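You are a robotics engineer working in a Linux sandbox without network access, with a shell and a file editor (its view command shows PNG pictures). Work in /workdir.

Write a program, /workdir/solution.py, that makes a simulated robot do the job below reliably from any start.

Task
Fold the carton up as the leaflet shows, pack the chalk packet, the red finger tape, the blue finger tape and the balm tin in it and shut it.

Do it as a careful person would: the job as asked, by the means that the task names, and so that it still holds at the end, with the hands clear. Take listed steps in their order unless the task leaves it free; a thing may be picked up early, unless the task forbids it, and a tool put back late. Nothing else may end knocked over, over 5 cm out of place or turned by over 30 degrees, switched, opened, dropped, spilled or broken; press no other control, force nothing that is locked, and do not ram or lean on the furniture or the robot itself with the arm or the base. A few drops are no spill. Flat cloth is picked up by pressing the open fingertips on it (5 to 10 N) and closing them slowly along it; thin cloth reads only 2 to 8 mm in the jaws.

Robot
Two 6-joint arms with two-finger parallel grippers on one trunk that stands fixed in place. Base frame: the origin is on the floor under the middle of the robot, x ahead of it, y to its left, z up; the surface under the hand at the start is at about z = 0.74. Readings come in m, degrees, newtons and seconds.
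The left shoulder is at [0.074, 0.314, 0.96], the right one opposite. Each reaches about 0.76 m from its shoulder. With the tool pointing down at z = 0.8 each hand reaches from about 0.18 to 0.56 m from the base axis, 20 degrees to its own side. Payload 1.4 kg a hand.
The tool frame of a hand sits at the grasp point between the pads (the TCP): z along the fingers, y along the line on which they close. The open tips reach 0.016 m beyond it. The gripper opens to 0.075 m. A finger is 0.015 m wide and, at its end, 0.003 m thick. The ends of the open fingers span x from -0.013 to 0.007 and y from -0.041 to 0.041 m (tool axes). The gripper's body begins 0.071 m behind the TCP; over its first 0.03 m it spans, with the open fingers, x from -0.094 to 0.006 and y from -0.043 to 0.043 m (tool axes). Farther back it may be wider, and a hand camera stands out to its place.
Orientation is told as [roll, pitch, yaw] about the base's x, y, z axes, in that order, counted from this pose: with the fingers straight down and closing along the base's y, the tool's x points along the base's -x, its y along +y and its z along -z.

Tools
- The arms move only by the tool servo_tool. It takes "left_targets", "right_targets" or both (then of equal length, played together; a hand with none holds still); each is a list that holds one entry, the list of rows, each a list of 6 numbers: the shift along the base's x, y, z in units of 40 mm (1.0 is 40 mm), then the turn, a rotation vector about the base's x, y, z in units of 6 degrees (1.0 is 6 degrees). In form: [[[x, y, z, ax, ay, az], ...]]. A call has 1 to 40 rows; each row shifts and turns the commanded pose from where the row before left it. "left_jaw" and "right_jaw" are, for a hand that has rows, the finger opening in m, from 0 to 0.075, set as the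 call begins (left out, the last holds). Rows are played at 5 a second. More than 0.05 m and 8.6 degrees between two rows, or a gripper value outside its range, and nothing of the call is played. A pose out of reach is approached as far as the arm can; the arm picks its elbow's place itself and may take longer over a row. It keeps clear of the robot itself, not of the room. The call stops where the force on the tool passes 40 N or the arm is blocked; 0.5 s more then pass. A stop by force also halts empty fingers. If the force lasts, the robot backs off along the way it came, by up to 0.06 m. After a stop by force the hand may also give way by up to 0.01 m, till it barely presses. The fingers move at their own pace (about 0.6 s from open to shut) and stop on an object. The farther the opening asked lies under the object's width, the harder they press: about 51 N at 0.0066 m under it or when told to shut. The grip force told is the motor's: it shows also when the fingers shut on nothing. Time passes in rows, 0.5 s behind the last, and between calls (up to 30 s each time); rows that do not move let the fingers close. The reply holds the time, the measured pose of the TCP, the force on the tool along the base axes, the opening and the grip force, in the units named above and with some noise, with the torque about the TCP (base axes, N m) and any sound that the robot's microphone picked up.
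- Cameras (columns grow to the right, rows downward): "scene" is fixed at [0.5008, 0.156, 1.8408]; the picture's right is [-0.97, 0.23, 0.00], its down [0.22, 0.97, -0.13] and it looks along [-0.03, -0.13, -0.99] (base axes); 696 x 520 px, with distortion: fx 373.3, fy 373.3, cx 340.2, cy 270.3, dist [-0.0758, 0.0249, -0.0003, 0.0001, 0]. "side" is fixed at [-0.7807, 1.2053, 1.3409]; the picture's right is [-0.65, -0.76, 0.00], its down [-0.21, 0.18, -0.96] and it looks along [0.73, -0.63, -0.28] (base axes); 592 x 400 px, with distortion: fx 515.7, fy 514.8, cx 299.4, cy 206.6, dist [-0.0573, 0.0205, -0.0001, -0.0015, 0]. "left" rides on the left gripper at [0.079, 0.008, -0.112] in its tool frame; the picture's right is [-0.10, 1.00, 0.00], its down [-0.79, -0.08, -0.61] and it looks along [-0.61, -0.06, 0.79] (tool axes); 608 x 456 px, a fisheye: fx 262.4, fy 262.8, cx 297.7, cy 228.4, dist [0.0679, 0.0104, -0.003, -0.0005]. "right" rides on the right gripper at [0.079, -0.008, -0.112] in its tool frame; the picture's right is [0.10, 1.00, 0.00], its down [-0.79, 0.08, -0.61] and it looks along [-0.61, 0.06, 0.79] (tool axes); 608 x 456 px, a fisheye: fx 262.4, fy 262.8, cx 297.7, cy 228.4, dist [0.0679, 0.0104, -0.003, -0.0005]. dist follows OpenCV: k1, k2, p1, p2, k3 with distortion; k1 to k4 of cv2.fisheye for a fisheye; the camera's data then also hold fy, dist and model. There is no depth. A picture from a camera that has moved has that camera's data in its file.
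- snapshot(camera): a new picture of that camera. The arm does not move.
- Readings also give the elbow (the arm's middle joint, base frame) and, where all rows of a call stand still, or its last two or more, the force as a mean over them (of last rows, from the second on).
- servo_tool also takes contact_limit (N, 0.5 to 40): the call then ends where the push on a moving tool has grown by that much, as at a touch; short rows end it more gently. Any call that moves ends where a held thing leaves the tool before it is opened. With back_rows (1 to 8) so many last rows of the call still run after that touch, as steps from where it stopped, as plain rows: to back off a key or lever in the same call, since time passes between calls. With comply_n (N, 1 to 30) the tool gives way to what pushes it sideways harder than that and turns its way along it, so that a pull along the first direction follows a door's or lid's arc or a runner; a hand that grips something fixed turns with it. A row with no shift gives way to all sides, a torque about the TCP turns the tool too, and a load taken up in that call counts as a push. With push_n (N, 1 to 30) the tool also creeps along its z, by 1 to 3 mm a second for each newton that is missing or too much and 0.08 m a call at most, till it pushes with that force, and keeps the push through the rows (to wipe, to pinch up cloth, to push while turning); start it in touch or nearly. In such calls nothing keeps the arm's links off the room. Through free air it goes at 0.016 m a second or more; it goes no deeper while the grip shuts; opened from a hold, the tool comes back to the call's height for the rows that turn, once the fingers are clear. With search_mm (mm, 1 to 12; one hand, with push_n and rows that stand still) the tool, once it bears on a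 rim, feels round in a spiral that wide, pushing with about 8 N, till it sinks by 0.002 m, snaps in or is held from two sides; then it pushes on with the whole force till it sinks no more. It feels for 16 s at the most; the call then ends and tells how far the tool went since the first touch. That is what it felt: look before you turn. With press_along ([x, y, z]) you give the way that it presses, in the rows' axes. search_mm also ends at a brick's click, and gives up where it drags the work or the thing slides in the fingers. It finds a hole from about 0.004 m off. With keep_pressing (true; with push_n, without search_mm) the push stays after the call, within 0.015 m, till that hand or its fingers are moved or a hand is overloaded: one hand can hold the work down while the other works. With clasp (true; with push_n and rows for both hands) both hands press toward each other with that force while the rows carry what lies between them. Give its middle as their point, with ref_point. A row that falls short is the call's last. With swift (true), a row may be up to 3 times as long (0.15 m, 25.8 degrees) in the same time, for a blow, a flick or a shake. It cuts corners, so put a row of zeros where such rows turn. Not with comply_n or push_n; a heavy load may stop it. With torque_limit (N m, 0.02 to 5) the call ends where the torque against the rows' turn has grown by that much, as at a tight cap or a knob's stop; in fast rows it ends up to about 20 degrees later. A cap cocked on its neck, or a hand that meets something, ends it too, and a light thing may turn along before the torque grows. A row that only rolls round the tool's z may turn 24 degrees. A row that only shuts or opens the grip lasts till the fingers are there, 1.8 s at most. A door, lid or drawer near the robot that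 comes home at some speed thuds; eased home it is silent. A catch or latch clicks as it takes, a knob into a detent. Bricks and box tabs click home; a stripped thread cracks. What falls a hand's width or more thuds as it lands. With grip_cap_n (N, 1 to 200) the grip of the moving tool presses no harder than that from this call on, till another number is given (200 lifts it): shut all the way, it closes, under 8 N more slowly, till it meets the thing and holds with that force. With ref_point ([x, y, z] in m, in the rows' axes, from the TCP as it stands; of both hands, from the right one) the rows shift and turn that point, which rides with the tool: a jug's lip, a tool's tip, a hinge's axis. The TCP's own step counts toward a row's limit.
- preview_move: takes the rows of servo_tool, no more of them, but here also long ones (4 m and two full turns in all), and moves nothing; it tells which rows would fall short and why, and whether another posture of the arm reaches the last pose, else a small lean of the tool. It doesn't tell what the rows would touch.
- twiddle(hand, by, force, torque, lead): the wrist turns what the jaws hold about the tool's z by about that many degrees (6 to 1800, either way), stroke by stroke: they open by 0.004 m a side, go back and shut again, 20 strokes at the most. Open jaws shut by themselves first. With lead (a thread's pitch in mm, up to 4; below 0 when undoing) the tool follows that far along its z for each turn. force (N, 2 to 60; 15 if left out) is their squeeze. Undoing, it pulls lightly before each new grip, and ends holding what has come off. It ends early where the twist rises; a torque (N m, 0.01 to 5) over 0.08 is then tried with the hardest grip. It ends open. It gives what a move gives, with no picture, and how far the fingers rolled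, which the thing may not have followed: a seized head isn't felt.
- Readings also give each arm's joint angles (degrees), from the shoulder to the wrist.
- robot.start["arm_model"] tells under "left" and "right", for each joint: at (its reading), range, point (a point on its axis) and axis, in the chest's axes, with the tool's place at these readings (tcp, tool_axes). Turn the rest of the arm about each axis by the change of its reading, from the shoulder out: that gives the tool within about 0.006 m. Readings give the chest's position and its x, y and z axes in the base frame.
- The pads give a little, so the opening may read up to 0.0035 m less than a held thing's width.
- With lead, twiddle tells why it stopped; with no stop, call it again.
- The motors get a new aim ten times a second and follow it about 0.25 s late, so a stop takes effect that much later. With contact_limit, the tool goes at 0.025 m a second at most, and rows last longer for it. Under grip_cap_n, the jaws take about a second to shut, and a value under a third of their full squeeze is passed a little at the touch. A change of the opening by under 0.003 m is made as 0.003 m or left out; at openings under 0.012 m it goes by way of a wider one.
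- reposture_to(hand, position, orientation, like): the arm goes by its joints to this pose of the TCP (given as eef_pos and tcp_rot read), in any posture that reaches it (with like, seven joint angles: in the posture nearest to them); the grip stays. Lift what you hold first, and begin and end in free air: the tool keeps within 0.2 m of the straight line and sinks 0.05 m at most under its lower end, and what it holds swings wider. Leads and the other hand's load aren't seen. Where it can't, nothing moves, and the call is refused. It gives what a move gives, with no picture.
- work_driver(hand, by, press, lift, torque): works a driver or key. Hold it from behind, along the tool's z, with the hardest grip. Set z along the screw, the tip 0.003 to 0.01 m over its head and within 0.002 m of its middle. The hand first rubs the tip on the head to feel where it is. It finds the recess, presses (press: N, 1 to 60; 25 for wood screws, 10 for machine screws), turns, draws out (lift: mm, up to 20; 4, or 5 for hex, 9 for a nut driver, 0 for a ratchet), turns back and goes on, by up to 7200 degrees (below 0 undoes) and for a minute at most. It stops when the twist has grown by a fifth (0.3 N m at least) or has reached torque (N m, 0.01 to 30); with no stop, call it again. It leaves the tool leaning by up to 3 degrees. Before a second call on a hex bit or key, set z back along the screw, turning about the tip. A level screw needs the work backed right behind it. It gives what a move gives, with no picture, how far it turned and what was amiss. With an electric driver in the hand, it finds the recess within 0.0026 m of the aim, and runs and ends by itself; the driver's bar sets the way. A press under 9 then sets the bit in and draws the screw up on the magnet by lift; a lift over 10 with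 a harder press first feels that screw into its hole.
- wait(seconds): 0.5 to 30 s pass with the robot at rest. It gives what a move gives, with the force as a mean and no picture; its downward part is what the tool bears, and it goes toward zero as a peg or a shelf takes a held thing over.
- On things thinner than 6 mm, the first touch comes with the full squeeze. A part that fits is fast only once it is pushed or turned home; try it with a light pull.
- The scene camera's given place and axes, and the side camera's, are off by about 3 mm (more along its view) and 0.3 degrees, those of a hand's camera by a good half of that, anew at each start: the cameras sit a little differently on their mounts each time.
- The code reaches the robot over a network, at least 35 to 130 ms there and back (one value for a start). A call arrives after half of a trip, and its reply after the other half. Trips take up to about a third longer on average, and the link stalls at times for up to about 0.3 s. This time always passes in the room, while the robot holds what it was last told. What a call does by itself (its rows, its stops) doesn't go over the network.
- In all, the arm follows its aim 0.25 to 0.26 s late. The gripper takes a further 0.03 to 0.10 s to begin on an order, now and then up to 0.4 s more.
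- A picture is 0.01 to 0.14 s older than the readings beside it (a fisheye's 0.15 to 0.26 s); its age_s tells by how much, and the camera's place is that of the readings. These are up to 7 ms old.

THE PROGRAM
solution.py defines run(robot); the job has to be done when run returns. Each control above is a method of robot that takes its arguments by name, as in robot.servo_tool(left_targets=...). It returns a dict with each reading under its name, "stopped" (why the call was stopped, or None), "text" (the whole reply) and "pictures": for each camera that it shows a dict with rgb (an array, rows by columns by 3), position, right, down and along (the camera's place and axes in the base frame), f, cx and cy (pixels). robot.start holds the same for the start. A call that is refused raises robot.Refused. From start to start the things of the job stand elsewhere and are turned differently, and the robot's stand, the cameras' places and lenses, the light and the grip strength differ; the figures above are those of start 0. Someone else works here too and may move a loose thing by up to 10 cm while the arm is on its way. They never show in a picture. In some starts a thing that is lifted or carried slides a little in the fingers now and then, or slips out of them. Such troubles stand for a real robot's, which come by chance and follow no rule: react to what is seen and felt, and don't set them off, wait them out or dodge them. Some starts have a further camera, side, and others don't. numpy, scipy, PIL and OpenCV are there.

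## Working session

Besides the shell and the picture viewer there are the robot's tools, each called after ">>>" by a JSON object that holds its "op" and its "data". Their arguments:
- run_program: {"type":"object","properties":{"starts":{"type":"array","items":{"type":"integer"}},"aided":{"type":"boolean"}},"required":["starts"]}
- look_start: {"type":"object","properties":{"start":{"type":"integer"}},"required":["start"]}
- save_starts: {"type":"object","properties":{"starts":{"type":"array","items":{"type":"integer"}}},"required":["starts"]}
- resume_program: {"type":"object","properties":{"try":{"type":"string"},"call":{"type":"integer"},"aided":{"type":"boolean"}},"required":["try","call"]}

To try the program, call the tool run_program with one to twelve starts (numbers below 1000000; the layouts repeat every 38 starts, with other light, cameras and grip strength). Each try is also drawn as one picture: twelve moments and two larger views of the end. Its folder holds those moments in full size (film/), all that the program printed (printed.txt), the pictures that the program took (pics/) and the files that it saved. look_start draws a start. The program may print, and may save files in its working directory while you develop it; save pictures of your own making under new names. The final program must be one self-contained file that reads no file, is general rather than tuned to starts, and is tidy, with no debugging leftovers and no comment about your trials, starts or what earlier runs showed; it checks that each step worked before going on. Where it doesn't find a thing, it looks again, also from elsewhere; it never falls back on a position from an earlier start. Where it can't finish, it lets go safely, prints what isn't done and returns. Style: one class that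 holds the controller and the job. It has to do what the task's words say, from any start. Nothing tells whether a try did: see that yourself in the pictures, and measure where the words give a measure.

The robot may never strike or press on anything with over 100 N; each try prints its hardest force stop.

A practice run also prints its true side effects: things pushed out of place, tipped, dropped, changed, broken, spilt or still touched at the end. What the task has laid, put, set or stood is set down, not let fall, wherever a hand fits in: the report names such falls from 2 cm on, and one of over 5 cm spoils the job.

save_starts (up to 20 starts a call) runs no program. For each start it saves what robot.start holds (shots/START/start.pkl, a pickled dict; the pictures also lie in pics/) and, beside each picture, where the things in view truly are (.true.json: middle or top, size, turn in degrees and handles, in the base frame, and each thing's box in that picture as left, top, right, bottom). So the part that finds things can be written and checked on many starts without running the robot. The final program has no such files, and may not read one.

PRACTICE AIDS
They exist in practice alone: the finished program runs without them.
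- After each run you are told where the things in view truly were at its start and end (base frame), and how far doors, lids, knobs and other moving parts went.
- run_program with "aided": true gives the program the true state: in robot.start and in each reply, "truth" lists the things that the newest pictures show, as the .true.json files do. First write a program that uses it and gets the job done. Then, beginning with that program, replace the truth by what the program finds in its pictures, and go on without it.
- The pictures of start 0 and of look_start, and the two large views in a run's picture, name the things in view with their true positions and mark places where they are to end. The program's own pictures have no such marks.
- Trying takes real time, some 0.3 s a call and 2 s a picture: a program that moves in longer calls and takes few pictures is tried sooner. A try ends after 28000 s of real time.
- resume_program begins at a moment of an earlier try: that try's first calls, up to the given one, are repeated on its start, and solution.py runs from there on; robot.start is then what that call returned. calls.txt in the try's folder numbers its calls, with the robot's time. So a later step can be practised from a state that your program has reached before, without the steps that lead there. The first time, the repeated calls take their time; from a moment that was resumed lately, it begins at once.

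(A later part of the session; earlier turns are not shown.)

```bash
cd /workdir && cat src/f_fold.py
```

```text
    # ------------------------------------------------------------------ folding

    def crease(self, part, shift, camera):
        """The crease of a part whose parent lies flat, `shift` (x, y) along from its middle."""
        panel = PANELS[part]
        return Crease(self.at(*(panel.outward * panel.crease)[:2] + shift, CARD / 2),
                      about(UP, self.place[2]) @ panel.outward, panel.width, camera)

    def start_fold(self, hand, crease, angle, squeeze):
        """Bend flat card up: one finger holds it down behind the crease, the other takes its edge, the hand rolls."""
        def plan(lean):
            turns = [slant(crease.camera, lean, crease.out, roll) for roll in (-2.2, 12, 23, 34)]
            return [Way(foot, turn, -26 * UP, finger(turn, -crease.out, JAW + 0.002)) for turn in turns]

        def heel(opening):
            return finger(level, -crease.out, opening + 0.002)

        def claw():
            return self.place_of(hand, finger(level, crease.out, self.width(hand))) @ crease.out

        foot = crease.at - crease.out * (JAW - crease.width * cos(angle) - 0.005) + CARD / 2 * UP
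        level, *rolls = (way.turn for way in self.choose(hand, map(plan, (0, 12, 22, 28))))
        self.travel(hand, Way(foot + 0.006 * UP, level, spot=heel(JAW)), JAW)
        for share, force in (0.3, 12), (0.85, 26):
            spot = heel(JAW * share)
            self.move({hand: Way(foot + level @ (spot - heel(JAW)), level, -force * UP, spot)}, step=0.004)
        for opening in 0.068, 0.063, 0.058:
            before = claw()
            self.grip(hand, opening, cap=200, rows=2)
            if before - claw() < 0.0025:
                break
        self.grip(hand, 0.035, cap=squeeze, rows=2)
        foot = np.r_[self.place_of(hand, heel(self.width(hand)))[:2], TABLE + CARD]
        for turn in rolls:
            self.move({hand: Way(foot, turn, -26 * UP - 3 * crease.out, heel(self.width(hand) - 0.002))},
                      degrees=2, jaws={hand: 0.035})
            if self.width(hand) < crease.width - 0.003:
                break
        self.move({hand: Way(foot, turn, -5 * UP, heel(self.width(hand)))}, jaws={hand: JAW}, cap=200)
        self.move({hand: [Way(foot + 0.004 * UP, turn, spot=heel(JAW)), Way(foot + 0.06 * UP, rolls[0], spot=heel(JAW))]})

    def swing(self, hand, crease, start, end, press=0, seconds=0, tilts=(7, 1, -5), leans=(15, 25), opening=JAW):
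        """Push started card over its crease with the outer finger's pad, and press it there for a while."""
        def contact(angle, tilt=0):
            inset = min(np.interp(angle, [60, 110], [0.010, 0.012]), crease.width * sin(min(angle, 90)) - 0.002)
            if angle < 86 - tilt:
                return crease.at + rising(out, angle) * crease.width - inset * (UP + out * sin(tilt))
            return crease.at + rising(out, angle) * (crease.width - inset) - rising(out, angle + 90) * CARD / 2

        def plan(tilt, lean):
            turn = slant(crease.camera, lean, -out, tilt)
            spot = finger(turn, out, opening) + 0.002 * X
            return [Way(contact(start, tilt) + out * 0.012, turn, spot=spot)] + [
                Way(contact(angle, tilt), turn, -rising(out, angle) * 5 * ramp(angle, 75, 35), spot) for angle in angles]

        out, last = crease.out, end - 15 * (press > 0)
        angles = np.linspace(start, last, 2 + int((last - start) / 16))
        first, touch, *ways = self.choose(hand, (plan(tilt, lean) for tilt in tilts for lean in leans))
        self.travel(hand, first, opening)
        self.move({hand: touch}, step=0.01)
        self.lead(hand, [(way, rising(out, angle + 90)) for way, angle in zip(ways, angles[1:])],
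                  0.21 / crease.width * ramp(start, 95, 45), 8 if press else 12)
        if press:
            self.move({hand: first._replace(at=contact(end), force=unit(rising(out, end + 90) - UP) * press)}, step=0.004)
        if seconds:
            self.call("wait", seconds=seconds)
        back = [crease.at + rising(out, angle) * (crease.width - 0.008) - rising(out, angle + 90) * CARD
                for angle in np.arange(end, 85, -12)]
        self.move({hand: [first._replace(at=at) for at in back + [crease.at + out * 0.012 + UP * 0.08]]}, step=0.015)

    def fold_sides(self):
        self.fold_side(-self.near)
        self.bring(self.bench)
        self.fold_side(self.near)

    def fold_side(self, sign):
        """Card springs back, so a side is folded well past upright, harder each time, till it stays."""
        hand, name = self.front, SIDE_NAMES[sign]
        side, press, unsure = f"{name} side", 12 if sign == self.near else 14.5, {}

        def act(attempt):
            nonlocal press
            crease, angle = self.crease(side, (0, -0.023), self.outward(hand)), self.folds[side]
            if angle < 17:
                unsure[side] = 0, angle + 40
                self.withdraw(self.back)
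                self.start_fold(hand, crease, angle, 11 + attempt)
                return
            press = min(20, press + np.clip(0.6 * (89 - angle), 1, 3) * (angle > 70))
            unsure.update({side: (10, 110), f"{name} front ear": (-50, 10), f"{name} back ear": (-50, 10)})
            self.hold(self.back, (0, 0.065, CARD), 30, 22)
            self.swing(hand, crease, min(angle, 75), 150, press, 15)

        self.fold(f"the {side} does not stay up", lambda: self.look_at_side(sign, unsure),
                  lambda: self.folds[side] > 86.5, act, 12)

    def look_at_side(self, sign, unsure):
        self.look(self.front, (0.04 * sign, -0.11), self.outward(self.front), unsure, 28)

    def fold_ears(self):
        for hand in self.back, self.front:
            self.withdraw(self.other(hand))
            for sign in self.near, -self.near:
                self.fold_ear(hand, sign)
        for sign in -self.near, self.near:
            self.right_side(sign)

    def right_side(self, sign):
        """A side that has sagged would hold its ears up in the way of the inner wall."""
        side, tries = f"{SIDE_NAMES[sign]} side", 0

        def act(_):
            nonlocal tries
            tries += 1
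            self.hold(self.back, (0, 0.108, CARD), 30, 24)
            self.swing(self.front, self.crease(side, (0, -0.01), self.outward(self.front)), 72, 93 + 4 * tries)

        self.fold(f"the {side} sags", lambda: self.look_at_side(sign, {side: (66, 100)}),
                  lambda: self.folds[side] > 87.5 - 2 * tries, act, 6)

    def fold_ear(self, hand, sign):
        back = hand == self.back
        ear = f"{SIDE_NAMES[sign]} {'back' if back else 'front'} ear"
        end, gap = 1 if back else -1, 0.014

        def act(_):
            nonlocal gap
            self.hold(self.other(hand), *(((0, -0.05, CARD), 30, 15) if back else ((0, 0.108, CARD), 30, 24)))
            corner = self.at(sign * 0.0965, end * 0.078)
            axes = self.outward(hand), -sign * self.near * self.robotward
            if self.folds[ear] < 30:
                self.start_ear(hand, corner, *axes, self.folds[ear])
            else:
                gap = max(0.007, gap - 0.004 * (self.folds[ear] > 65))
                self.squeeze_ear(hand, corner, *axes, min(self.folds[ear], 60), gap)

        self.fold(f"the {ear} does not stay in",
                  lambda: self.look(hand, (0.04 * sign, 0.11 * end), self.outward(hand), {ear: (-50, 120)}),
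                  lambda: self.folds[ear] > 81, act, 8)

    def start_ear(self, hand, corner, ahead, inward, start):
        """Push an ear, which stands `ahead` from its corner, round to the inside with the outer finger's pad."""
        def plan(yaw, lean, tilt):
            ways = []
            for angle in np.r_[start - 17, start - 3, np.linspace(start + 5, 85, 10), 60, 30]:
                twist = np.interp(angle, [0, 50], [0, yaw])
                across = inward * cos(angle) - ahead * sin(angle)
                facing = inward * cos(twist) - ahead * sin(twist)
                turn = slant(ahead * cos(twist) + inward * sin(twist), lean, facing, tilt)
                ways.append(Way(corner + (ahead * cos(angle) + inward * sin(angle)) * 0.047
                                - across * np.interp(angle - twist, [0, 60], [0.0015, 0.007])
                                + UP * np.interp(angle, [0, 60], [0.012, 0.02]),
                                turn, across * 2 * (1 < len(ways) < 12), finger(turn, -facing, 0.06)))
            return ways + [raised(ways[-1], TABLE + 0.065)]

        self.grip(hand, 0.06, cap=200, rows=3)
        ways = self.choose(hand, (plan(yaw, *tilts) for yaw in (35, 20, 5) for tilts in ((20, 8), (28, 8), (28, 3))))
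        self.travel(hand, ways[0])
        self.move({hand: ways[1:12]}, step=0.012)
        self.move({hand: ways[12:]}, step=0.012)

    def squeeze_ear(self, hand, corner, ahead, inward, start, gap):
        """Draw an ear on round with the inner finger, and squeeze it toward its side till `gap` is left.

        The finger rises on the way, which keeps the ear's lower corner from digging in.
        """
        def plan(yaw, lean, tilt):
            ways = []
            for angle, opening in zip(angles, [0.055] * 5 + [0.05, 0.044, 0.034, gap]):
                twist = np.interp(angle, [40, 105], [yaw, 0])
                across = inward * cos(angle) - ahead * sin(angle)
                turn = slant(ahead * cos(twist) + inward * sin(twist), lean, X, tilt)
                ways.append(Way(corner - inward * 0.001 + (ahead * cos(angle) + inward * sin(angle)) * 0.041
                                - across * 0.006 + UP * np.interp(angle, [start, 100], [0.015, 0.028]), turn,
                                across * np.interp(angle, [start, 70, 100, 130], [0, 1.5, 1.5, 0]),
                                finger(turn, inward, opening + 0.004)))
            return ways

        angles = [start - 25, start, 65, 80, 100, 115, 130, 145, 180 - np.degrees(np.arcsin((gap - 0.006) / 0.041))]
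        self.grip(hand, 0.055, cap=200, rows=3)
        ways = self.choose(hand, (plan(yaw, *tilts) for yaw in (30, 15, 0)
                                  for tilts in ((20, 0), (28, 0), (20, -6), (28, 6), (28, 12))))
        self.travel(hand, ways[0])
        self.move({hand: ways[1:5]}, step=0.012)
        self.move({hand: ways[5:7]}, step=0.008, jaws={hand: 0.044})
        self.move({hand: ways[7:]}, step=0.008, jaws={hand: gap})
        self.move({hand: raised(ways[-1], TABLE + 0.067)}, step=0.008, jaws={hand: gap + 0.012})

    def fold_front(self):
        """The inner wall is started first, so that a finger gets under it and it leads the roll."""
        hand, clicks, unsure, pressed = self.front, self.clicks, {}, False

        def bent(*parts):
            return sum(self.folds[part] for part in parts)

        def look():
            if self.clicks > clicks:
                unsure.clear()
                self.folds.update({"front wall": 90, "wall top": 88, "inner wall": 92})
            self.look(hand, (0, -0.12), self.robotward, unsure)

        def act(attempt):
            nonlocal pressed
            if bent("front wall") > 80 and bent("wall top", "inner wall") > 160:
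                self.press_wall_top()
                pressed = True
            elif bent("front wall") < 20 and bent("wall top", "inner wall") < 18:
                unsure["inner wall"] = 0, 50
                self.hold(self.back, (0, 0.108, CARD), 30, 24)
                crease = Crease(self.at(0.028 * self.near, -0.134, CARD / 2), -self.lidward, 0.05, self.robotward)
                self.start_fold(hand, crease, bent("wall top", "inner wall"), 11 + attempt)
            else:
                unsure.update({"front wall": (0, 100), "inner wall": (0, 120)})
                self.hold(self.back, (0.01 * self.near, 0.01, CARD), 18, 22)
                if bent("front wall") < 20:
                    self.lift_front()
                else:
                    self.roll_front()
                    self.folds.update({"front wall": 90, "wall top": 70, "inner wall": 105})

        self.fold("the inner wall's tabs do not click in", look, lambda: pressed and self.clicks > clicks, act, 12)

    def lift_front(self):
        """Get a finger under the inner wall's raised edge and push the front wall up past upright."""
        hand, out = self.front, -self.lidward
        bends = np.cumsum([self.folds[part] for part in ("front wall", "wall top", "inner wall")])
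        widths = np.array([PANELS[part].width for part in ("front wall", "wall top", "inner wall")])
        length = widths @ (cos(bends) - sin(bends)) + 0.0045
        turn = slant(self.robotward, 0, -out, 45)
        spot = finger(turn, out, JAW)
        self.travel(hand, Way(self.at(0, -0.0935 - widths @ cos(bends), 0.005), turn, spot=spot), JAW)
        self.move({hand: Way(self.at(0, -0.0815 - length, 0.005), turn, -out * 2, spot)}, step=0.01)
        self.move({hand: [Way(self.at(0, -0.0815) + rising(out, angle) * np.interp(angle, [4, 30, 100], [length, 0.072, 0.07]),
                              turn, rising(out, angle + 90) * 3.5 * min(1, angle / 20)
                              - rising(out, angle) * 2 * ramp(angle, 60, 30), spot)
                          for angle in np.linspace(8, 105, 16)]}, step=0.01)
        self.move({hand: [Way(self.at(0, y, z), turn, spot=spot) for y, z in ((-0.11, 0.07), (-0.15, 0.075), (-0.17, 0.12))]})

    def roll_front(self):
        """Roll the inner wall over the ears with the inner finger, close to its crease, and squeeze it upright."""
        hand, inward = self.front, self.lidward

        def way(y, z, opening, force=0 * UP, tilt=25):
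            turn = slant(self.robotward, 0, inward, tilt)
            return Way(self.at(0, y, z), turn, force, finger(turn, inward, opening + 0.002))

        def rolling(bend, wall, opening, force):
            top = np.clip(bend - 33, 0, 90)
            return way(-0.0815 - 0.0492 * cos(wall) + 0.0067 * sin(top) + 0.013 * sin(bend) - 0.002 * cos(bend),
                       0.0015 + 0.0492 * sin(wall) + 0.0067 * cos(top) + 0.013 * cos(bend) + 0.002 * sin(bend),
                       opening, force)

        if self.folds["wall top"] + self.folds["inner wall"] < 50:
            opening, push = 0.045, 0
            self.travel(hand, way(-0.15, 0.068, opening), opening)
            self.move({hand: [way(-0.12, 0.068, opening), rolling(20, 90, opening, rising(inward, -10) * 4)]}, step=0.01)
            for bend, force in (45, 11), (65, 13):
                self.move({hand: rolling(bend, 90, opening, rising(inward, -bend) * force)}, step=0.005)
        else:       # card that is bent already would slide from under the inner finger, so the outer one raises the wall
            self.travel(hand, way(-0.15, 0.064, 0.037, tilt=45), 0.037)
            self.lead(hand, [(way(y, 0.064, 0.037, tilt=45), inward) for y in (-0.1, -0.08, -0.066, -0.056)], 1, 6, slack=0.003)
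            opening, push = 0.028, 3
        for more in 0, 3, 6, 9:
            pressing = rolling(82, 88, opening, (push + more) * inward - (14 + more) * UP)
            self.move({hand: pressing}, step=0.005, jaws={hand: opening})
            if self.place_of(hand, pressing.spot)[2] < TABLE + 0.051:
                break
        else:
            self.rise(hand, TABLE + 0.1)
            raise Fault("the inner wall does not go over the ears")
        self.move({hand: rolling(90, 88, 0.026, -14 * UP)}, step=0.005, jaws={hand: 0.026})
        for z, tilt in (0.044, 22), (0.036, 15), (0.026, 8):
            self.move({hand: way(-0.083 + 0.026 * cos(tilt), z, 0.026, -13 * UP, tilt)}, step=0.005)
        for z, opening in (0.02, 0.016), (0.016, 0.009):
            self.move({hand: Way(self.at(0, -0.078, z), slant(self.robotward), -8 * UP)}, step=0.006, jaws={hand: opening})
        self.grip(hand, 0.009, rows=4)
        self.move({hand: Way(self.at(0, -0.078, 0.012), slant(self.robotward))})
        for opening in 0.03, 0.06:
            self.grip(hand, opening, rows=4)
        self.rise(hand, TABLE + 0.1)

    def press_wall_top(self):
        """Press the rolled wall down over each of its tabs, so that they click into the base."""
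        hand, turn = self.front, slant(self.outward(self.front))
        self.withdraw(self.back)
        for x in -0.04, 0.04:
            self.travel(hand, Way(self.at(x, -0.078, 0.06), turn), 0)
            for force in 7, 16, 26:
                self.move({hand: Way(self.at(x, -0.078, 0.053), turn, -force * UP)})

    def crease_lid(self):
        """The wings and the flap need the table behind the lid, so they are creased while it lies flat."""
        for sign in -self.near, self.near:
            self.crease_wing(sign)
        self.crease_flap()

    def crease_wing(self, sign):
        hand, wing, unsure = self.back, f"{SIDE_NAMES[sign]} wing", {}

        def act(attempt):
            angle = self.folds[wing]
            if angle < 17:
                unsure[wing] = 0, angle + 45
                self.withdraw(self.front)
                self.start_fold(hand, self.crease(wing, (0, 0.22), self.lidward), angle, 11 + attempt)
            else:
                unsure[wing] = 10, 110
                self.hold(self.front, (0, 0.16, CARD), 30, 22)
                self.swing(hand, self.crease(wing, (0, 0.245), self.lidward), min(angle, 75), 168, 14, 10 * (angle > 70))

        self.fold(f"the lid's {wing} does not stay up", lambda: self.look(hand, (0.05 * sign, 0.27), self.lidward, unsure, 22),
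                  lambda: self.folds[wing] > 88.5, act, 10)

    def crease_flap(self):
        """The flap is left short of square: its spring against the front wall is what keeps the lid shut."""
        hand, end, unsure = self.back, 112, {}

        def act(attempt):
            nonlocal end
            crease, angle = self.crease("flap", (0, 0), self.robotward), self.folds["flap"]
            if angle < 17:
                unsure["flap"] = 0, angle + 40
                self.withdraw(self.front)
                self.start_fold(hand, crease, angle, 11 + attempt)
            else:
                unsure["flap"] = 10, 90
                end = min(140, end + (56 - angle) / 0.6 * (angle > 38))
                self.hold(self.front, (0, 0.195, CARD), 30, 22)
                self.swing(hand, crease, angle, end, tilts=[35], leans=(0, 12), opening=0.04)

        self.fold("the flap does not stay up", lambda: self.look(hand, (0.05 * self.near, 0.3), self.robotward, unsure),
                  lambda: self.folds["flap"] > 49, act, 10)

    def fold_back(self):
        unsure = {}

        def act(_):
            self.hold(self.front, (0, -0.01, CARD), 20, 22)
            if self.folds["back wall"] < 10:
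                unsure["back wall"] = 0, 30
                self.lift_lid()
            else:
                unsure["back wall"] = 6, 60
                self.push_back_wall()

        turn = slant(self.robotward, 0, -self.lidward, 20)
        self.persist("the back wall does not come up",
                     lambda: self.peer(self.back, Way(self.at(0.07 * self.near, 0.3, 0.17), turn), unsure),
                     lambda: self.folds["back wall"] > 28, act, 6)

    def lift_lid(self):
        """Lift the lid by its near wing, so that it stays high enough for a finger to get under it."""
        hand, lidward, turn = self.back, self.lidward, slant(self.lidward)

        def way(angle, force=0):
            at = self.at(0.09 * self.near, 0.0815, CARD / 2) + rising(lidward, angle) * 0.12 + rising(lidward, angle + 90) * 0.018
            return Way(at, turn, force * (rising(lidward, angle + 90) * 2.5 + rising(lidward, angle) * 2))

        self.travel(hand, way(self.folds["back wall"]), 0.04)
        self.grip(hand, 0, cap=10)
        self.move({hand: [way(angle, 1) for angle in np.arange(8, 61, 8.5)]}, step=0.01)
        self.move({hand: [way(angle) for angle in (50, 40, 30)]}, step=0.01)
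        self.grip(hand, 0.04, cap=200)
        self.move({hand: Way(way(30).at + 0.07 * UP - 0.03 * lidward, turn)})

    def on_lid(self, wall, lid, distance):
        """A point of the lid's outside and the way to push there, with the back wall and the lid at these angles."""
        inward = rising(self.lidward, wall + lid + 90)
        return (self.at(0, 0.0815, CARD / 2) + rising(self.lidward, wall) * 0.049
                + rising(self.lidward, wall + lid) * distance - inward * 0.002), inward

    def push_back_wall(self):
        """Push the lid up from below till the back wall stands, and hold it so till the crease has set."""
        hand, lidward = self.back, self.lidward
        turn = slant(self.robotward, 0, -lidward, 45)
        spot = finger(turn, lidward, JAW)
        under = self.on_lid(self.folds["back wall"], self.folds["lid"], 0.153)[0]
        under[2] = max(TABLE + 0.006, under[2] - 0.028)
        self.travel(hand, Way(under + lidward * 0.04, turn, spot=spot), JAW)
        self.move({hand: Way(under - lidward * 0.018, turn, spot=spot)}, step=0.015)
        steps = [self.on_lid(angle, 5, 0.128) for angle in (*range(15, 86, 10), 93)]
        self.lead(hand, [(Way(at, turn, spot=spot), inward) for at, inward in steps], 1.5, 5)
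        self.call("wait", seconds=15)
        self.move({hand: [Way(self.on_lid(angle, 0, 0.128)[0], turn, spot=spot) for angle in range(80, 29, -10)]}, step=0.01)
        self.move({hand: Way(self.at(0, 0.32, 0.1), turn, spot=spot)})
        self.folds["back wall"] = 42
```

```bash
cd /workdir && cat src/g_pack.py; cat sm.py lg.sh mv.sh pv.py; nproc; ls runs | tail -15
```

```text
    # ------------------------------------------------------------------ the things

    def in_the_way(self, name, point):
        """Whether the item, at this point, would be under the blank on its route, or under a hand that reaches far."""
        room = ITEMS[name].radius + 0.045
        for place in self.route:
            x, y = (about(UP, -place[2]) @ np.r_[point[:2] - place[:2], 0])[:2]
            if np.hypot(max(0, abs(x) - 0.135), max(0, y - 0.31, -0.17 - y)) < room:
                return True
        return any(np.linalg.norm((place + 0.17 * self.homeward(ITEMS[other].hand, place) - point)[:2]) < room
                   for other, place in self.items.items() if other != name and self.distance(other) > 0.64)

    def make_room(self):
        """Set aside the things that lie where the carton is to be slid and folded, and slide it there."""
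        self.route = [self.place + np.r_[self.far_bench[:2] - self.place[:2], wrap(self.bench[2] - self.place[2])] * part
                      for part in np.linspace(0.2, 1, 5)] + [self.bench]
        for name in sorted(ITEMS, key=self.distance):
            if name not in self.items:
                self.search(name)
            self.persist(f"the {name} cannot be moved out of the way", lambda: None,
                         lambda: not self.in_the_way(name, self.items[name]), lambda _: self.set_aside(name), 5)
        self.bring(self.far_bench)
        self.route = [self.bench]

    def distance(self, name):
        """How far the item lies from its arm's foot."""
        return np.linalg.norm(self.items.get(name, TABLE_MIDDLE)[:2] - self.arms[ITEMS[name].hand].points[0, :2])

    def search(self, name):
        """Look for an item with the scene camera, and failing that with the hands' cameras."""
        self.find_items(self.overview(), [name])
        for (hand, side), y, x in product(HANDS.items(), (0.34, 0.18), (0.3, 0.47)):
            if name not in self.items:
                self.withdraw(self.other(hand))
                self.travel(hand, Way(np.array([x, side * y, TABLE + 0.17]), slant(-X, 20)), JAW)
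                self.find_items([self.view(hand)], [name])
        if name not in self.items:
            raise Fault(f"the {name} is nowhere to be seen")

    def grasps(self, name, lean, skews):
        """The ways of taking the item, with this lean, that keep the hand off the other things."""
        item, place = ITEMS[name], self.items[name]
        homeward = self.homeward(item.hand, place)
        if item.round:
            cameras = [about(UP, angle) @ homeward for angle in (0, 30, -30, 60, -60, 90, -90)]
        else:
            lengthwise = about(UP, place[2]) @ X
            cameras = [about(UP, skew) @ lengthwise * sign for skew in skews for sign in (1, -1)]
            cameras = [camera for camera in cameras if camera @ homeward > -0.3]
        point = np.r_[place[:2], TABLE + 0.006]
        ways = [Way(point + (0.005 * camera + 0.002 * UP) * (lean > 45), slant(camera, lean)) for camera in cameras]
        return [way for way in ways if self.spares(name, way)]

    def spares(self, name, way):
        """Whether the low parts of the hand stay clear of the other items."""
        low = hull(way)[hull(way)[:, 2] < TABLE + 0.045, :2]
        return all(np.linalg.norm(low - place[:2], axis=1).min() > ITEMS[other].radius + 0.012
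                   for other, place in self.items.items() if other != name)

    def reachable(self, hand, way):
        return not self.hindrance(hand, [raised(way, TABLE + 0.055), way], elbow=28)

    def close_look(self, name):
        """Find the item anew from just over it; someone may have moved it."""
        hand = ITEMS[name].hand
        self.withdraw(self.other(hand))
        for _ in range(3):
            place = self.items[name]
            cameras = [about(UP, angle) @ self.homeward(hand, place) for angle in (0, 50, -50, 90, -90)]
            over = (Way(np.r_[place[:2], TABLE + 0.09] + camera * short, slant(camera, lean)) for camera in cameras
                    for lean, short in ((10, 0), (0, -0.03), (25, 0.01), (35, 0.04), (45, 0.08), (45, 0.16)))
            self.travel(hand, self.choose(hand, ([way] for way in over))[0], JAW)
            seen = self.find_item(self.view(hand), name, place, 0.13, 0.002)[1]
            if seen is None:
                self.search(name)
                continue
            self.items[name] = seen
            if np.linalg.norm((seen - place)[:2]) < 0.04:
                return
        raise Fault(f"the {name} is not to be seen from close by")

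    def carry(self, name, take, put):
        """Take the item at one point of a path and set it down at another, or else back where it was."""
        hand = ITEMS[name].hand

        def held():
            return 0.04 < self.width(hand) < 0.058

        def set_down(way):
            for step in self.lifted(hand, way, self.clearance(self.aim(hand).at, way.at)), way:
                if held():
                    self.travel(hand, step)
            if held():
                self.items[name] = np.r_[way.at[:2], np.degrees(np.arctan2(way.turn[1, 1], way.turn[0, 1])) + 90]
            self.grip(hand, self.width(hand) + 0.011 if held() else JAW, cap=200, rows=4)
            self.rise(hand, TABLE + 0.07)

        self.travel(hand, take, JAW)
        self.grip(hand, 0, cap=9, rows=7)
        try:
            self.rise(hand, TABLE + 0.03)
            set_down(put)
        except Fault:
            if hand in self.lost:
                self.take_over(hand)
            set_down(take)
            raise

    def free_spots(self, name):
        """Places on the bare table, in easy reach and out of the way, nearest to the item first."""
        hand = ITEMS[name].hand
        bare = cv2.erode(self.ground.astype(np.uint8), np.ones((19, 19))) > 0
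        spots = TABLE_GRID[::3, ::3][bare[::3, ::3]]
        reach = np.linalg.norm((spots - self.arms[hand].points[0])[:, :2], axis=1)
        spots = spots[(reach < 0.53) & (spots[:, 0] > 0.33) & (spots[:, 1] > self.wall + 0.08)]
        for other, place in self.items.items():
            if other != name:
                spots = spots[np.linalg.norm(spots[:, :2] - place[:2], axis=1) > ITEMS[other].radius + 0.075]
        spots = spots[np.argsort(np.linalg.norm(spots[:, :2] - self.items[name][:2], axis=1))]
        return [spot for spot in spots
                if not any(self.in_the_way(name, spot + 0.012 * way) for way in (X, Y, -X, -Y))][:40:4]

    def set_aside(self, name):
        """Move the item to a free spot, from where it is easily taken."""
        self.close_look(name)
        hand, spots = ITEMS[name].hand, self.free_spots(name)
        for skews, lean in product(([0], [12, -12], [24, -24]), (5, 20, 35, 44, 48, 51)):
            take = next((way for way in self.grasps(name, lean, skews) if self.reachable(hand, way)), None)
            for spot in spots if take else []:
                put = Way(spot + (take.at[2] - TABLE - 0.001) * UP, slant(self.homeward(hand, spot), lean))
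                if self.spares(name, put) and self.reachable(hand, put):
                    return self.carry(name, take, put)
        self.draw_near(name)

    def draw_near(self, name):
        """Slide an item that cannot be taken where it lies toward the arm, under a fingertip."""
        item, place = ITEMS[name], self.items[name]
        homeward = self.homeward(item.hand, place)
        top = np.r_[place[:2], TABLE + item.height] + homeward * (0.018 if item.round else 0.012)
        pull = 2 * homeward - 5 * UP
        start, end = self.choose(item.hand, ([Way(top + homeward * slide, slant(homeward, lean - 120 * slide), pull)
                                              for slide in (0, 0.1)] for lean in (24, 36, 45, 52, 56)), elbow=28)
        self.travel(item.hand, Way(top + 0.005 * UP, start.turn), 0)
        self.move({item.hand: [start._replace(force=-5 * UP), end, end._replace(force=-5 * UP), raised(end, TABLE + 0.06)]},
                  step=0.006)
        self.items[name] = place + np.r_[homeward[:2] * 0.07, 0]

    def pack(self):
        for name in ITEMS:
            self.pack_item(name)

    def slot(self, name):
        x, y = ITEMS[name].slot
        return np.r_[self.place[:2], TABLE] - x * self.robotward + y * self.lidward * -self.near

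    def pack_item(self, name):
        item, hand = ITEMS[name], ITEMS[name].hand

        def look():
            self.withdraw(self.other(hand))
            self.look_in(hand)

        def packed():
            seen = self.find_item(self.inside, name, self.slot(name), 0.03, 0.001)[1]
            if seen is not None:
                self.items[name] = seen
            return seen is not None

        def act(_):
            self.close_look(name)
            for lean in 8, 17, 26:
                camera = self.outward(hand) if item.round else self.robotward
                put = Way(self.slot(name) + (0.005 + CARD) * UP, slant(camera, lean))
                take = next((way for way in self.grasps(name, lean, [0]) if self.reachable(hand, way)), None)
                if take and self.reachable(hand, put):
                    return self.carry(name, take, put)
            self.set_aside(name)

        self.persist(f"the {name} does not get into the carton", look, packed, act, 7)

    def look_in(self, hand):
        turn = slant(self.robotward, 5, -self.outward(hand), 15)
        self.inside = self.peer(hand, Way(self.at(0, 0, 0.12) + self.outward(hand) * 0.01 - self.robotward * 0.02, turn), {})
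# compact trace: python3 sm.py RUN [start]
import sys,glob,re
A=dict(start_fold='P',swing='S',start_ear='E',squeeze_ear='Q',lift_front='L',roll_front='R',press_wall_top='T',lift_lid='LL',push_back_wall='PB',set_aside='aside',draw_near='draw',carry='C',search='search',close_lid='CL',press_lid='PL')
for d in sorted(glob.glob(f"runs/{int(sys.argv[1]):03d}_start{sys.argv[2] if len(sys.argv)>2 else '*'}")):
    o=[d[14:]+':']; key=None; n=0
    for l in open(d+'/log.txt'):
        w=l.split()
        if w[1]=='####':
            a=w[2]; key={'fold_side':r'\b[lr]s','right_side':r'\b[lr]s','fold_ear':r'\b[lr][fb]e','crease_wing':r'\b[lr]w','crease_flap':r'\bf','fold_back':r'\bbw','fold_front':r'\b(?:fw|iw)','shut':r'\b(?:bw|l|f)'}.get(a); first=a not in('right_side',)
            o.append('|'+{'fold_side':'s','right_side':'rs','fold_ear':'e','crease_wing':'w','crease_flap':'fl','fold_back':'bk','fold_front':'fr','make_room':'room','pack_item':w[3][:3],'bring':'br'}.get(a,a)+(f'@{w[0]}' if a in('fold_front','fold_back','shut','end','make_room') or w[3][:3]=='cha' else ''))
        elif w[1]=='>': o.append(A.get(w[2],w[2])+(w[3][:2] if w[2] in('set_aside','search') else '')); first=False
        elif w[1]=='!!': o.append(f'<{w[0]} '+re.sub(r"\s+"," ",' '.join(w[2:]).replace('the ',''))[:60]+'>') if w[2]=='FAULT' else 0
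        elif w[1]=='SOUND': o.append('♪'+('' if 'click' in l else ' '.join(w[3:6])))
        elif w[1] in('le','ri'):
            if o[-1].startswith('|br') or o[-1]=='.' or o[-1].strip('.')=='': o.append('.') if not key else 0
            if key and not first:
                m=re.findall(key+r'=(-?\d+)(/-?\d+)?',l)[:2 if 'fw' in key else 1 if 'bw|' not in key else 3]
                o.append(','.join(a+(b if b and abs(int(a)-int(b[1:]))>3 else '' if b else '?') for a,b in m))
        elif w[1]=='EXC': o.append(l[-200:])
    print(re.sub(r'(?<=\.) \.','.',' '.join(o)).replace(' |','|'))
#!/bin/bash
# lg.sh nLines [run [start]]   (G=pattern filters)
cd /workdir; R=$(printf %03d ${2:-$((10#$(ls runs|tail -1|cut -c1-3)))})
for D in runs/${R}_start${3:-*}; do echo $D
sed -E 's/\. +/ /g; s/\.\]/]/g; s/\[ +/[/g; s/ +\]/]/g; s/ +/ /g; s/array//g; s/\b0\.([0-9])/.\1/g' $D/log.txt | grep -E "${G:-.}" | cut -c1-${W:-230} | tail -n $1; done
#!/bin/bash
# mv.sh FROM TO [run [start]]
cd /workdir; R=$(printf %03d ${3:-$((10#$(ls runs|tail -1|cut -c1-3)))})
awk -v a=$1 -v b=$2 '$1>=a&&$1<=b' runs/${R}_start${4:-*}/moves.txt | sed -E 's/\. +/ /g; s/\.\]/]/g; s/\[ +/[/g; s/ +\]/]/g; s/ +/ /g; s/-0([] ])/0\1/g; s/\b0\.([0-9])/.\1/g'
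from tr import *
ims=[]
for k in sys.argv[2:]:
    f=glob.glob(f'runs/{sys.argv[1]}/p{int(k):04d}*.pkl')[0]; v,d=load(f)
    ims.append(draw(v,d['place']if 0 else np.r_[d['place']],{**d['folds'],**{k:x for k,x in d['ang'].items() if k in PARTS}},text=f[-11:-4]))
sheet(ims,min(3,len(ims)),sc=.8 if len(ims)>2 else 1)
2
080_start42
080_start43
080_start57
081_start42
081_start43
081_start47
081_start49
081_start57
081_start58
085_start57
086_start57
087_start57
088_start58
089_start58
090_start58
```

```bash
cd /workdir && for r in "80 38" "81 42" "81 43" "81 58" "88 58" "90 58"; do G="q=|FAULT|close_lid|press_lid" ./lg.sh 7 $r; done
```

```text
runs/080_start38
1356 ri [.429 .058] 178.9 q=223,.75 e=[-1.3 2.7 -.1] rs=108/90
1392 ri [.432 .056] 178.6 q=212,.74 e=[2.5 .8 -.4] rs=106/90
1397 ri [.432 .056] 178.6 q=216,.72 e=[1.7 .7 -.4] rs=107/90
1435 ri [.432 .055] 178.6 q=208,.72 e=[1.9 -.5 -.4] rs=108/90
1446 le [.428 .053] 178.9 q=258,.68 e=[-1.6 -2.5 -.1] rs=102/90
1446 > close_lid
1601 le [.426 .05] 179.0 q=340,.96 e=[-2.4 -2.9 -0] rw=105/90
runs/081_start42
1710 ri [.403 -.064] 359.9 q=280,.59 e=[-1.3 1.9 -.1] ls=110/90
1715 ri [.405 -.065] 359.8 q=329,.68 e=[.6 1.2 -.2] ls=108/90
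1746 ri [.406 -.064] 359.9 q=320,.68 e=[1.5 1.6 -.1] rfe=84/90 ls=108/90
1751 ri [.406 -.064] 360.2 q=250,.75 e=[1.6 1.9 .2] rfe=84/90 ls=107/90 lw=101/90
1751 > close_lid
1890 > press_lid
1911 ri [.406 -.081] 359.8 q=197,.69 e=[1.2 4.9 .8] bw=86 l=96/95 f=53/85 rfe=84/90 lw=100/90
runs/081_start43
1536 ri [.415 .057] 179.6 q=248,.66 e=[3.9 -2.7 -.4]
1541 ri [.414 .056] 179.8 q=230,.61 e=[2.4 -3.3 -.2]
1579 ri [.415 .056] 179.7 q=233,.62 e=[3.5 -3.3 -.3]
1590 le [.412 .055] 179.9 q=343,.78 e=[.2 -4.4 -.1] rw=99/90
1590 > close_lid
1720 > press_lid
1741 le [.411 .072] 180.2 q=197,.64 e=[-0 -4.6 .2] bw=88 l=91/94 f=52/85 rw=99/90
runs/081_start58
1823 > close_lid
1870 !! FAULT Fault('stopped in row 17 (right hand): the arm was blocked; the commanded pose is now the measured one') [('act', 1642), ('f', 1771), ('close_lid', 1670), ('move', 608), ('play', 1755), ('play', 634), ('send', 665)] 
1889 ri [.406 -.185] 354.2 q=220,.65 e=[2 -1.1 .2] bw=59 l=45/55 f=52/46 lw=97/89
1889 > close_lid
1893 !! FAULT Fault('stopped in row 7 (right hand): the arm was blocked; the commanded pose is now the measured one') [('act', 1642), ('f', 1771), ('close_lid', 1660), ('hold', 1001), ('travel', 972), ('move', 608), ('play', 1755)
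1901 !! FAULT OutOfReach('the work is too far for the right hand') [('look', 1634), ('peer', 1012), ('choose', 528)] 
1901 !! FAULT OutOfReach('the work is too far for the right hand') [('look', 1634), ('peer', 1012), ('choose', 528)] 
runs/088_start58
1552 ri [.414 -.018] 355.3 q=443,.82 e=[1.5 .6 .3] lw=97/90
1552 > close_lid
1702 > press_lid
1723 ri [.404 -.03] 355.7 q=224,.71 e=[-.2 3.3 -.3] bw=84 l=94/95 f=57/85 lw=97/90
runs/090_start58
1702 ri [.409 -.093] 354.6 q=259,.68 e=[.8 .8 -.4]
1702 > close_lid
1838 > press_lid
1859 ri [.392 -.14] 360.5 q=121,.45 e=[-8.5 5 2.5] bw=80 l=97/51 rs=84/91
```

```bash
cd /workdir && cat tr.py && python3 - <<'E'
import cv2,numpy as np
fs=['runs/081_start42/p1911ri.png','runs/081_start43/p1741le.png','runs/090_start58/p1859ri.png','runs/081_start58/p1889ri.png']
ims=[cv2.imread(f) for f in fs]
cv2.imwrite('m1.png',np.vstack([np.hstack(ims[:2]),np.hstack(ims[2:])]))
E
```

```text
from off import *
import glob,time,os
def load(f):
    d=pickle.load(open(f,'rb')); rgb=cv2.imread(f[:-3]+'png')[...,::-1]
    light=np.log(cv2.GaussianBlur(rgb.astype(np.float32),(0,0),.7)+2)
    v=SimpleNamespace(**d['view']); v.colour=np.dstack([light[...,0]-light[...,1],light[...,2]-light[...,1],light.mean(2)])-d['table']; v.rgb=rgb
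    if 'seed' in d or os.environ.get('NEW'):
        t=v.colour[(abs(v.colour)<[.06,.06,.8]).all(2)]; v.colour=v.colour-(np.median(t,0) if len(t)>3000 else 0)
    v.colour=v.colour.astype(np.float32)
    if not hasattr(v,'bare'): v.bare=getattr(v,'edge',0),9
    d['unsure']=pickle.load(open(f[:-3]+'uns','rb')) if os.path.exists(f[:-3]+'uns') else None
    return v,d
def draw(v,place,folds,sc=1,text=''):
    im=np.ascontiguousarray(np.clip(255*(v.rgb[...,::-1]/255.)**.75,0,255).astype(np.uint8)); im=cv2.resize(im,None,fx=sc,fy=sc,interpolation=cv2.INTER_CUBIC)
    s=seek_rims(v,*panel_frames(place,folds),2)
    if s:
        for p,f,cl in zip(s.pixels,s.found,s.clear): cv2.circle(im,tuple(((p+.5)*sc).astype(int).tolist()),1,(0,255,0) if f>.5 else (0,0,255) if cl>.5 else (255,0,0),-1)
    cv2.putText(im,text,(3,16),0,.55,(0,255,255),1)
    return im
def sheet(ims,cols,out='m1.png',sc=1):
    H=max(i.shape[0] for i in ims);W=max(i.shape[1] for i in ims)
    ims=[cv2.copyMakeBorder(i,0,H-i.shape[0],0,W-i.shape[1],0) for i in ims]
    while len(ims)%cols: ims.append(ims[0]*0)
    cv2.imwrite(out,cv2.resize(np.vstack([np.hstack(ims[i:i+cols]) for i in range(0,len(ims),cols)]),None,fx=sc,fy=sc,interpolation=cv2.INTER_AREA))
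```

View /workdir/m1.png

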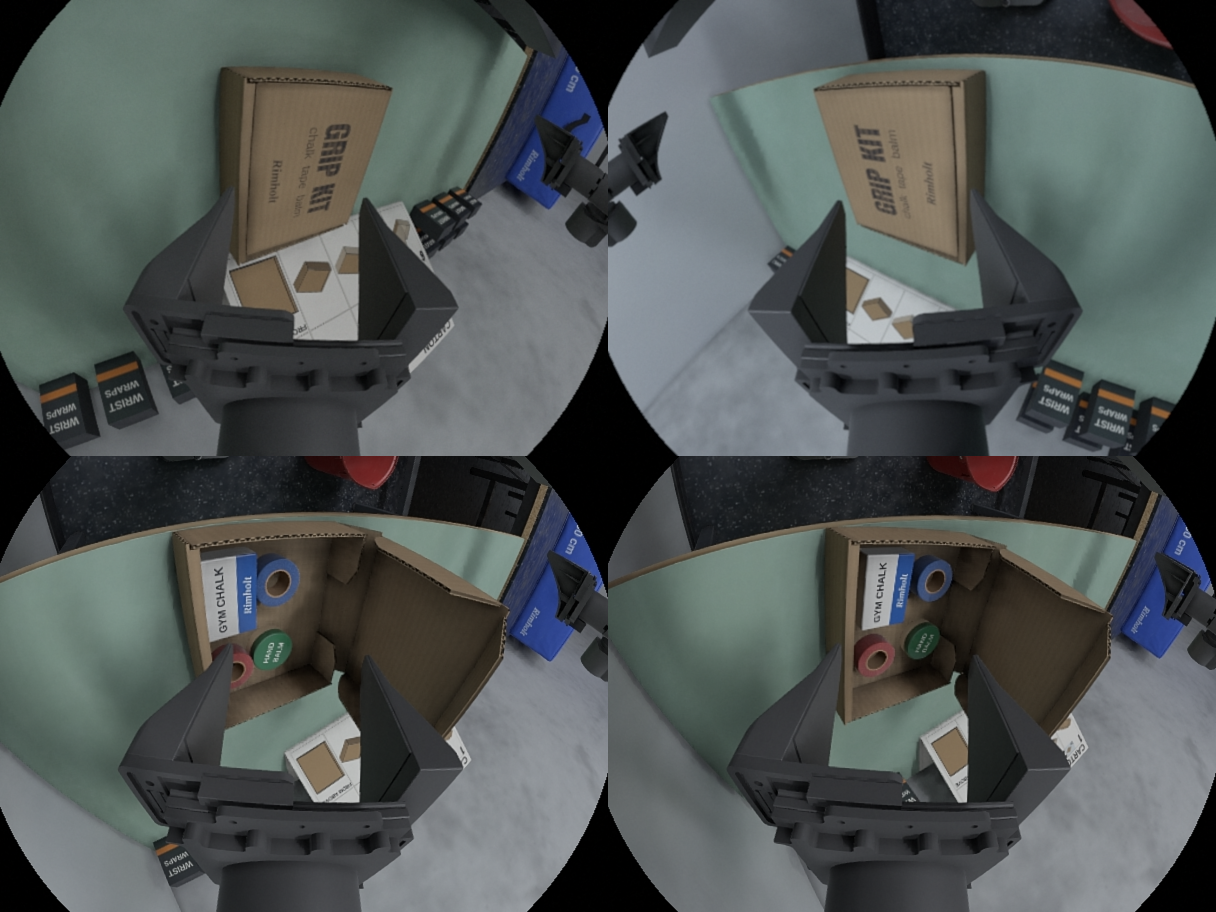

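```bash
cd /workdir && cat runs/08*/log.txt runs/09*/log.txt | grep -o "q=[0-9]*,[0-9.]*" | awk -F'[=,]' '{b=int($3*20)/20; h[b]++} END{for(k in h) print k,h[k]}' | sort -n; cat runs/08*/log.txt runs/09*/log.txt | grep -E "q=[0-9]+,0\.([0-4]|5[0-4])" | cut -c1-150 | head -30; cat vt.py; cat sub.py
```

```text
0.1 4
0.15 1
0.2 1
0.25 2
0.45 1
0.5 11
0.55 34
0.6 90
0.65 94
0.7 76
0.75 71
0.8 41
0.85 29
0.9 11
0.95 1
1437   le [ 0.392 -0.076] 359.2 q=92,0.53 e=[  1.3 -11.1   0.2] iw=95/89 bw=48/-0
1613   ri [ 0.398 -0.066] 359.9 q=240,0.52 e=[ 8.9  1.1 -0.1] bw=46/0 rs=99/90
1630   sc [0.386 0.155] 170.9 q=69,0.15 e=[ -4.1 221.8 170.9]
1649   sc [0.384 0.155] 171.3 q=68,0.14 e=[ -5.1 222.  171.3]
1668   sc [0.385 0.156] 170.9 q=62,0.13 e=[ -4.4 222.8 170.9]
1687   sc [0.384 0.155] 171.4 q=46,0.10 e=[ -5.3 221.8 171.4]
1265   ri [0.411 0.055] 179.3 q=163,0.54 e=[-0.4 -0.2  0.3] f=55/55 rw=110/48
885   ri [ 0.422 -0.057] 360.3 q=152,0.53 e=[ 2.4 -0.9  0.3] TILT2 lfe=95/88
737   le [0.436 0.056] 178.8 q=194,0.53 e=[ 0.2 -0.4 -0.2] lfe=-11/-10
755   le [0.436 0.055] 178.5 q=191,0.52 e=[ 0.3 -2.1 -0.5] lfe=51/52
777   le [0.438 0.057] 178.8 q=203,0.54 e=[ 2.3 -0.2 -0.2] lfe=91/89 lbe=83/89
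1140   le [0.439 0.06 ] 178.4 q=265,0.53 e=[0.2 5.2 0.4] fw=21/14 wt=69/53 iw=101/62 rbe=80/85
1174   le [0.44 0.06] 178.5 q=263,0.53 e=[1.  5.6 0.5] fw=21/15 wt=69/53 iw=101/62 rbe=80/85
1208   le [0.44  0.061] 178.4 q=270,0.54 e=[0.6 5.9 0.4] fw=21/14 wt=69/53 iw=100/62 rbe=80/85
441   ri [ 0.367 -0.008] 355.7 q=150,0.53 e=[-1.  -0.5  0.7]
1873   sc [ 0.444 -0.188] 84.3 q=45,0.14 e=[45.7  7.9 90.3] bw=88 l=94/51 f=55/46
1888   sc [ 0.443 -0.188] 82.0 q=107,0.29 e=[45.   8.6 88. ] bw=88 l=94/47 f=55/47
1903   sc [ 0.444 -0.197] 84.0 q=96,0.28 e=[46.4 -0.6 90. ] bw=88 l=94/47 f=55/47
1918   sc [ 0.439 -0.191] 79.0 q=77,0.22 e=[41.   5.4 85. ] bw=88 l=94/47 f=55/47
1859   ri [ 0.392 -0.14 ] 360.5 q=121,0.45 e=[-8.5  5.   2.5] bw=80 l=97/51 rs=84/91
# vision regression on saved notes: python3 vt.py RUNGLOB [all]
from tr import *
import re
def ab(n): return ''.join(w[0] for w in n.split())
C=mk()
def one(f):
    v,d=load(f[:-3]+'pkl'); u=d['unsure']
    if not d['truth'] or not(u or len(sys.argv)>2): return None
    log=open(os.path.dirname(f)+'/log.txt').read(); m=re.search(r'edge (\S+)',log); v.edge=float(m[1])+.012 if m else .25
    c=C; c.place,c.folds=d['place'],dict(d['folds']); c.overview=lambda:0; c.find_carton=lambda v:c.place
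    try: c.note(v,u); ok=True
    except Fault: ok=False
    seen={t['name'][7:].replace('lid flap','flap').replace('lid wing','wing') for t in d['truth'] if 'now' in t}
    e={p:(c.folds[p],d['ang'][p]) for p in u if p in seen}
    return f,ok,c.quality,e
if __name__=='__main__':
    from multiprocessing import Pool
    R=[r for r in Pool().map(one,sorted(glob.glob(f'runs/{sys.argv[1]}/p*.uns'))) if r]
    E=np.array([a-b for r in R for a,b in r[3].values()]); print(len(R),'n',len(E),'med',np.median(abs(E)).round(2),'>4:',(abs(E)>4).sum(),'>8:',(abs(E)>8).sum(),'q',np.percentile([r[2][1] for r in R],[1,10,50]).round(2))
    for f,ok,q,e in R:
        bad={ab(p):f'{a:.0f}/{b:.0f}' for p,(a,b) in e.items() if abs(a-b)>(8 if b>=0 else 12)}
        if bad or not ok: print(f[5:-4].replace('_start',':'),'' if ok else 'FAIL',f'{q[0]:.0f},{q[1]:.2f}',*[f'{k}={v}' for k,v in bad.items()])
def sub(f,a,b,n=1):
    f='/workdir/src/'+f if not f.startswith('/') else f
    s=open(f).read(); assert s.count(a)>=1,(f,a); assert n==0 or s.count(a)==1,('many',a); open(f,'w').write(s.replace(a,b))
def between(f,a,b,new):
    f='/workdir/src/'+f if not f.startswith('/') else f
    s=open(f).read(); i=s.index(a); j=s.index(b,i+1) if b else len(s); open(f,'w').write(s[:i]+new+s[j:])
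```

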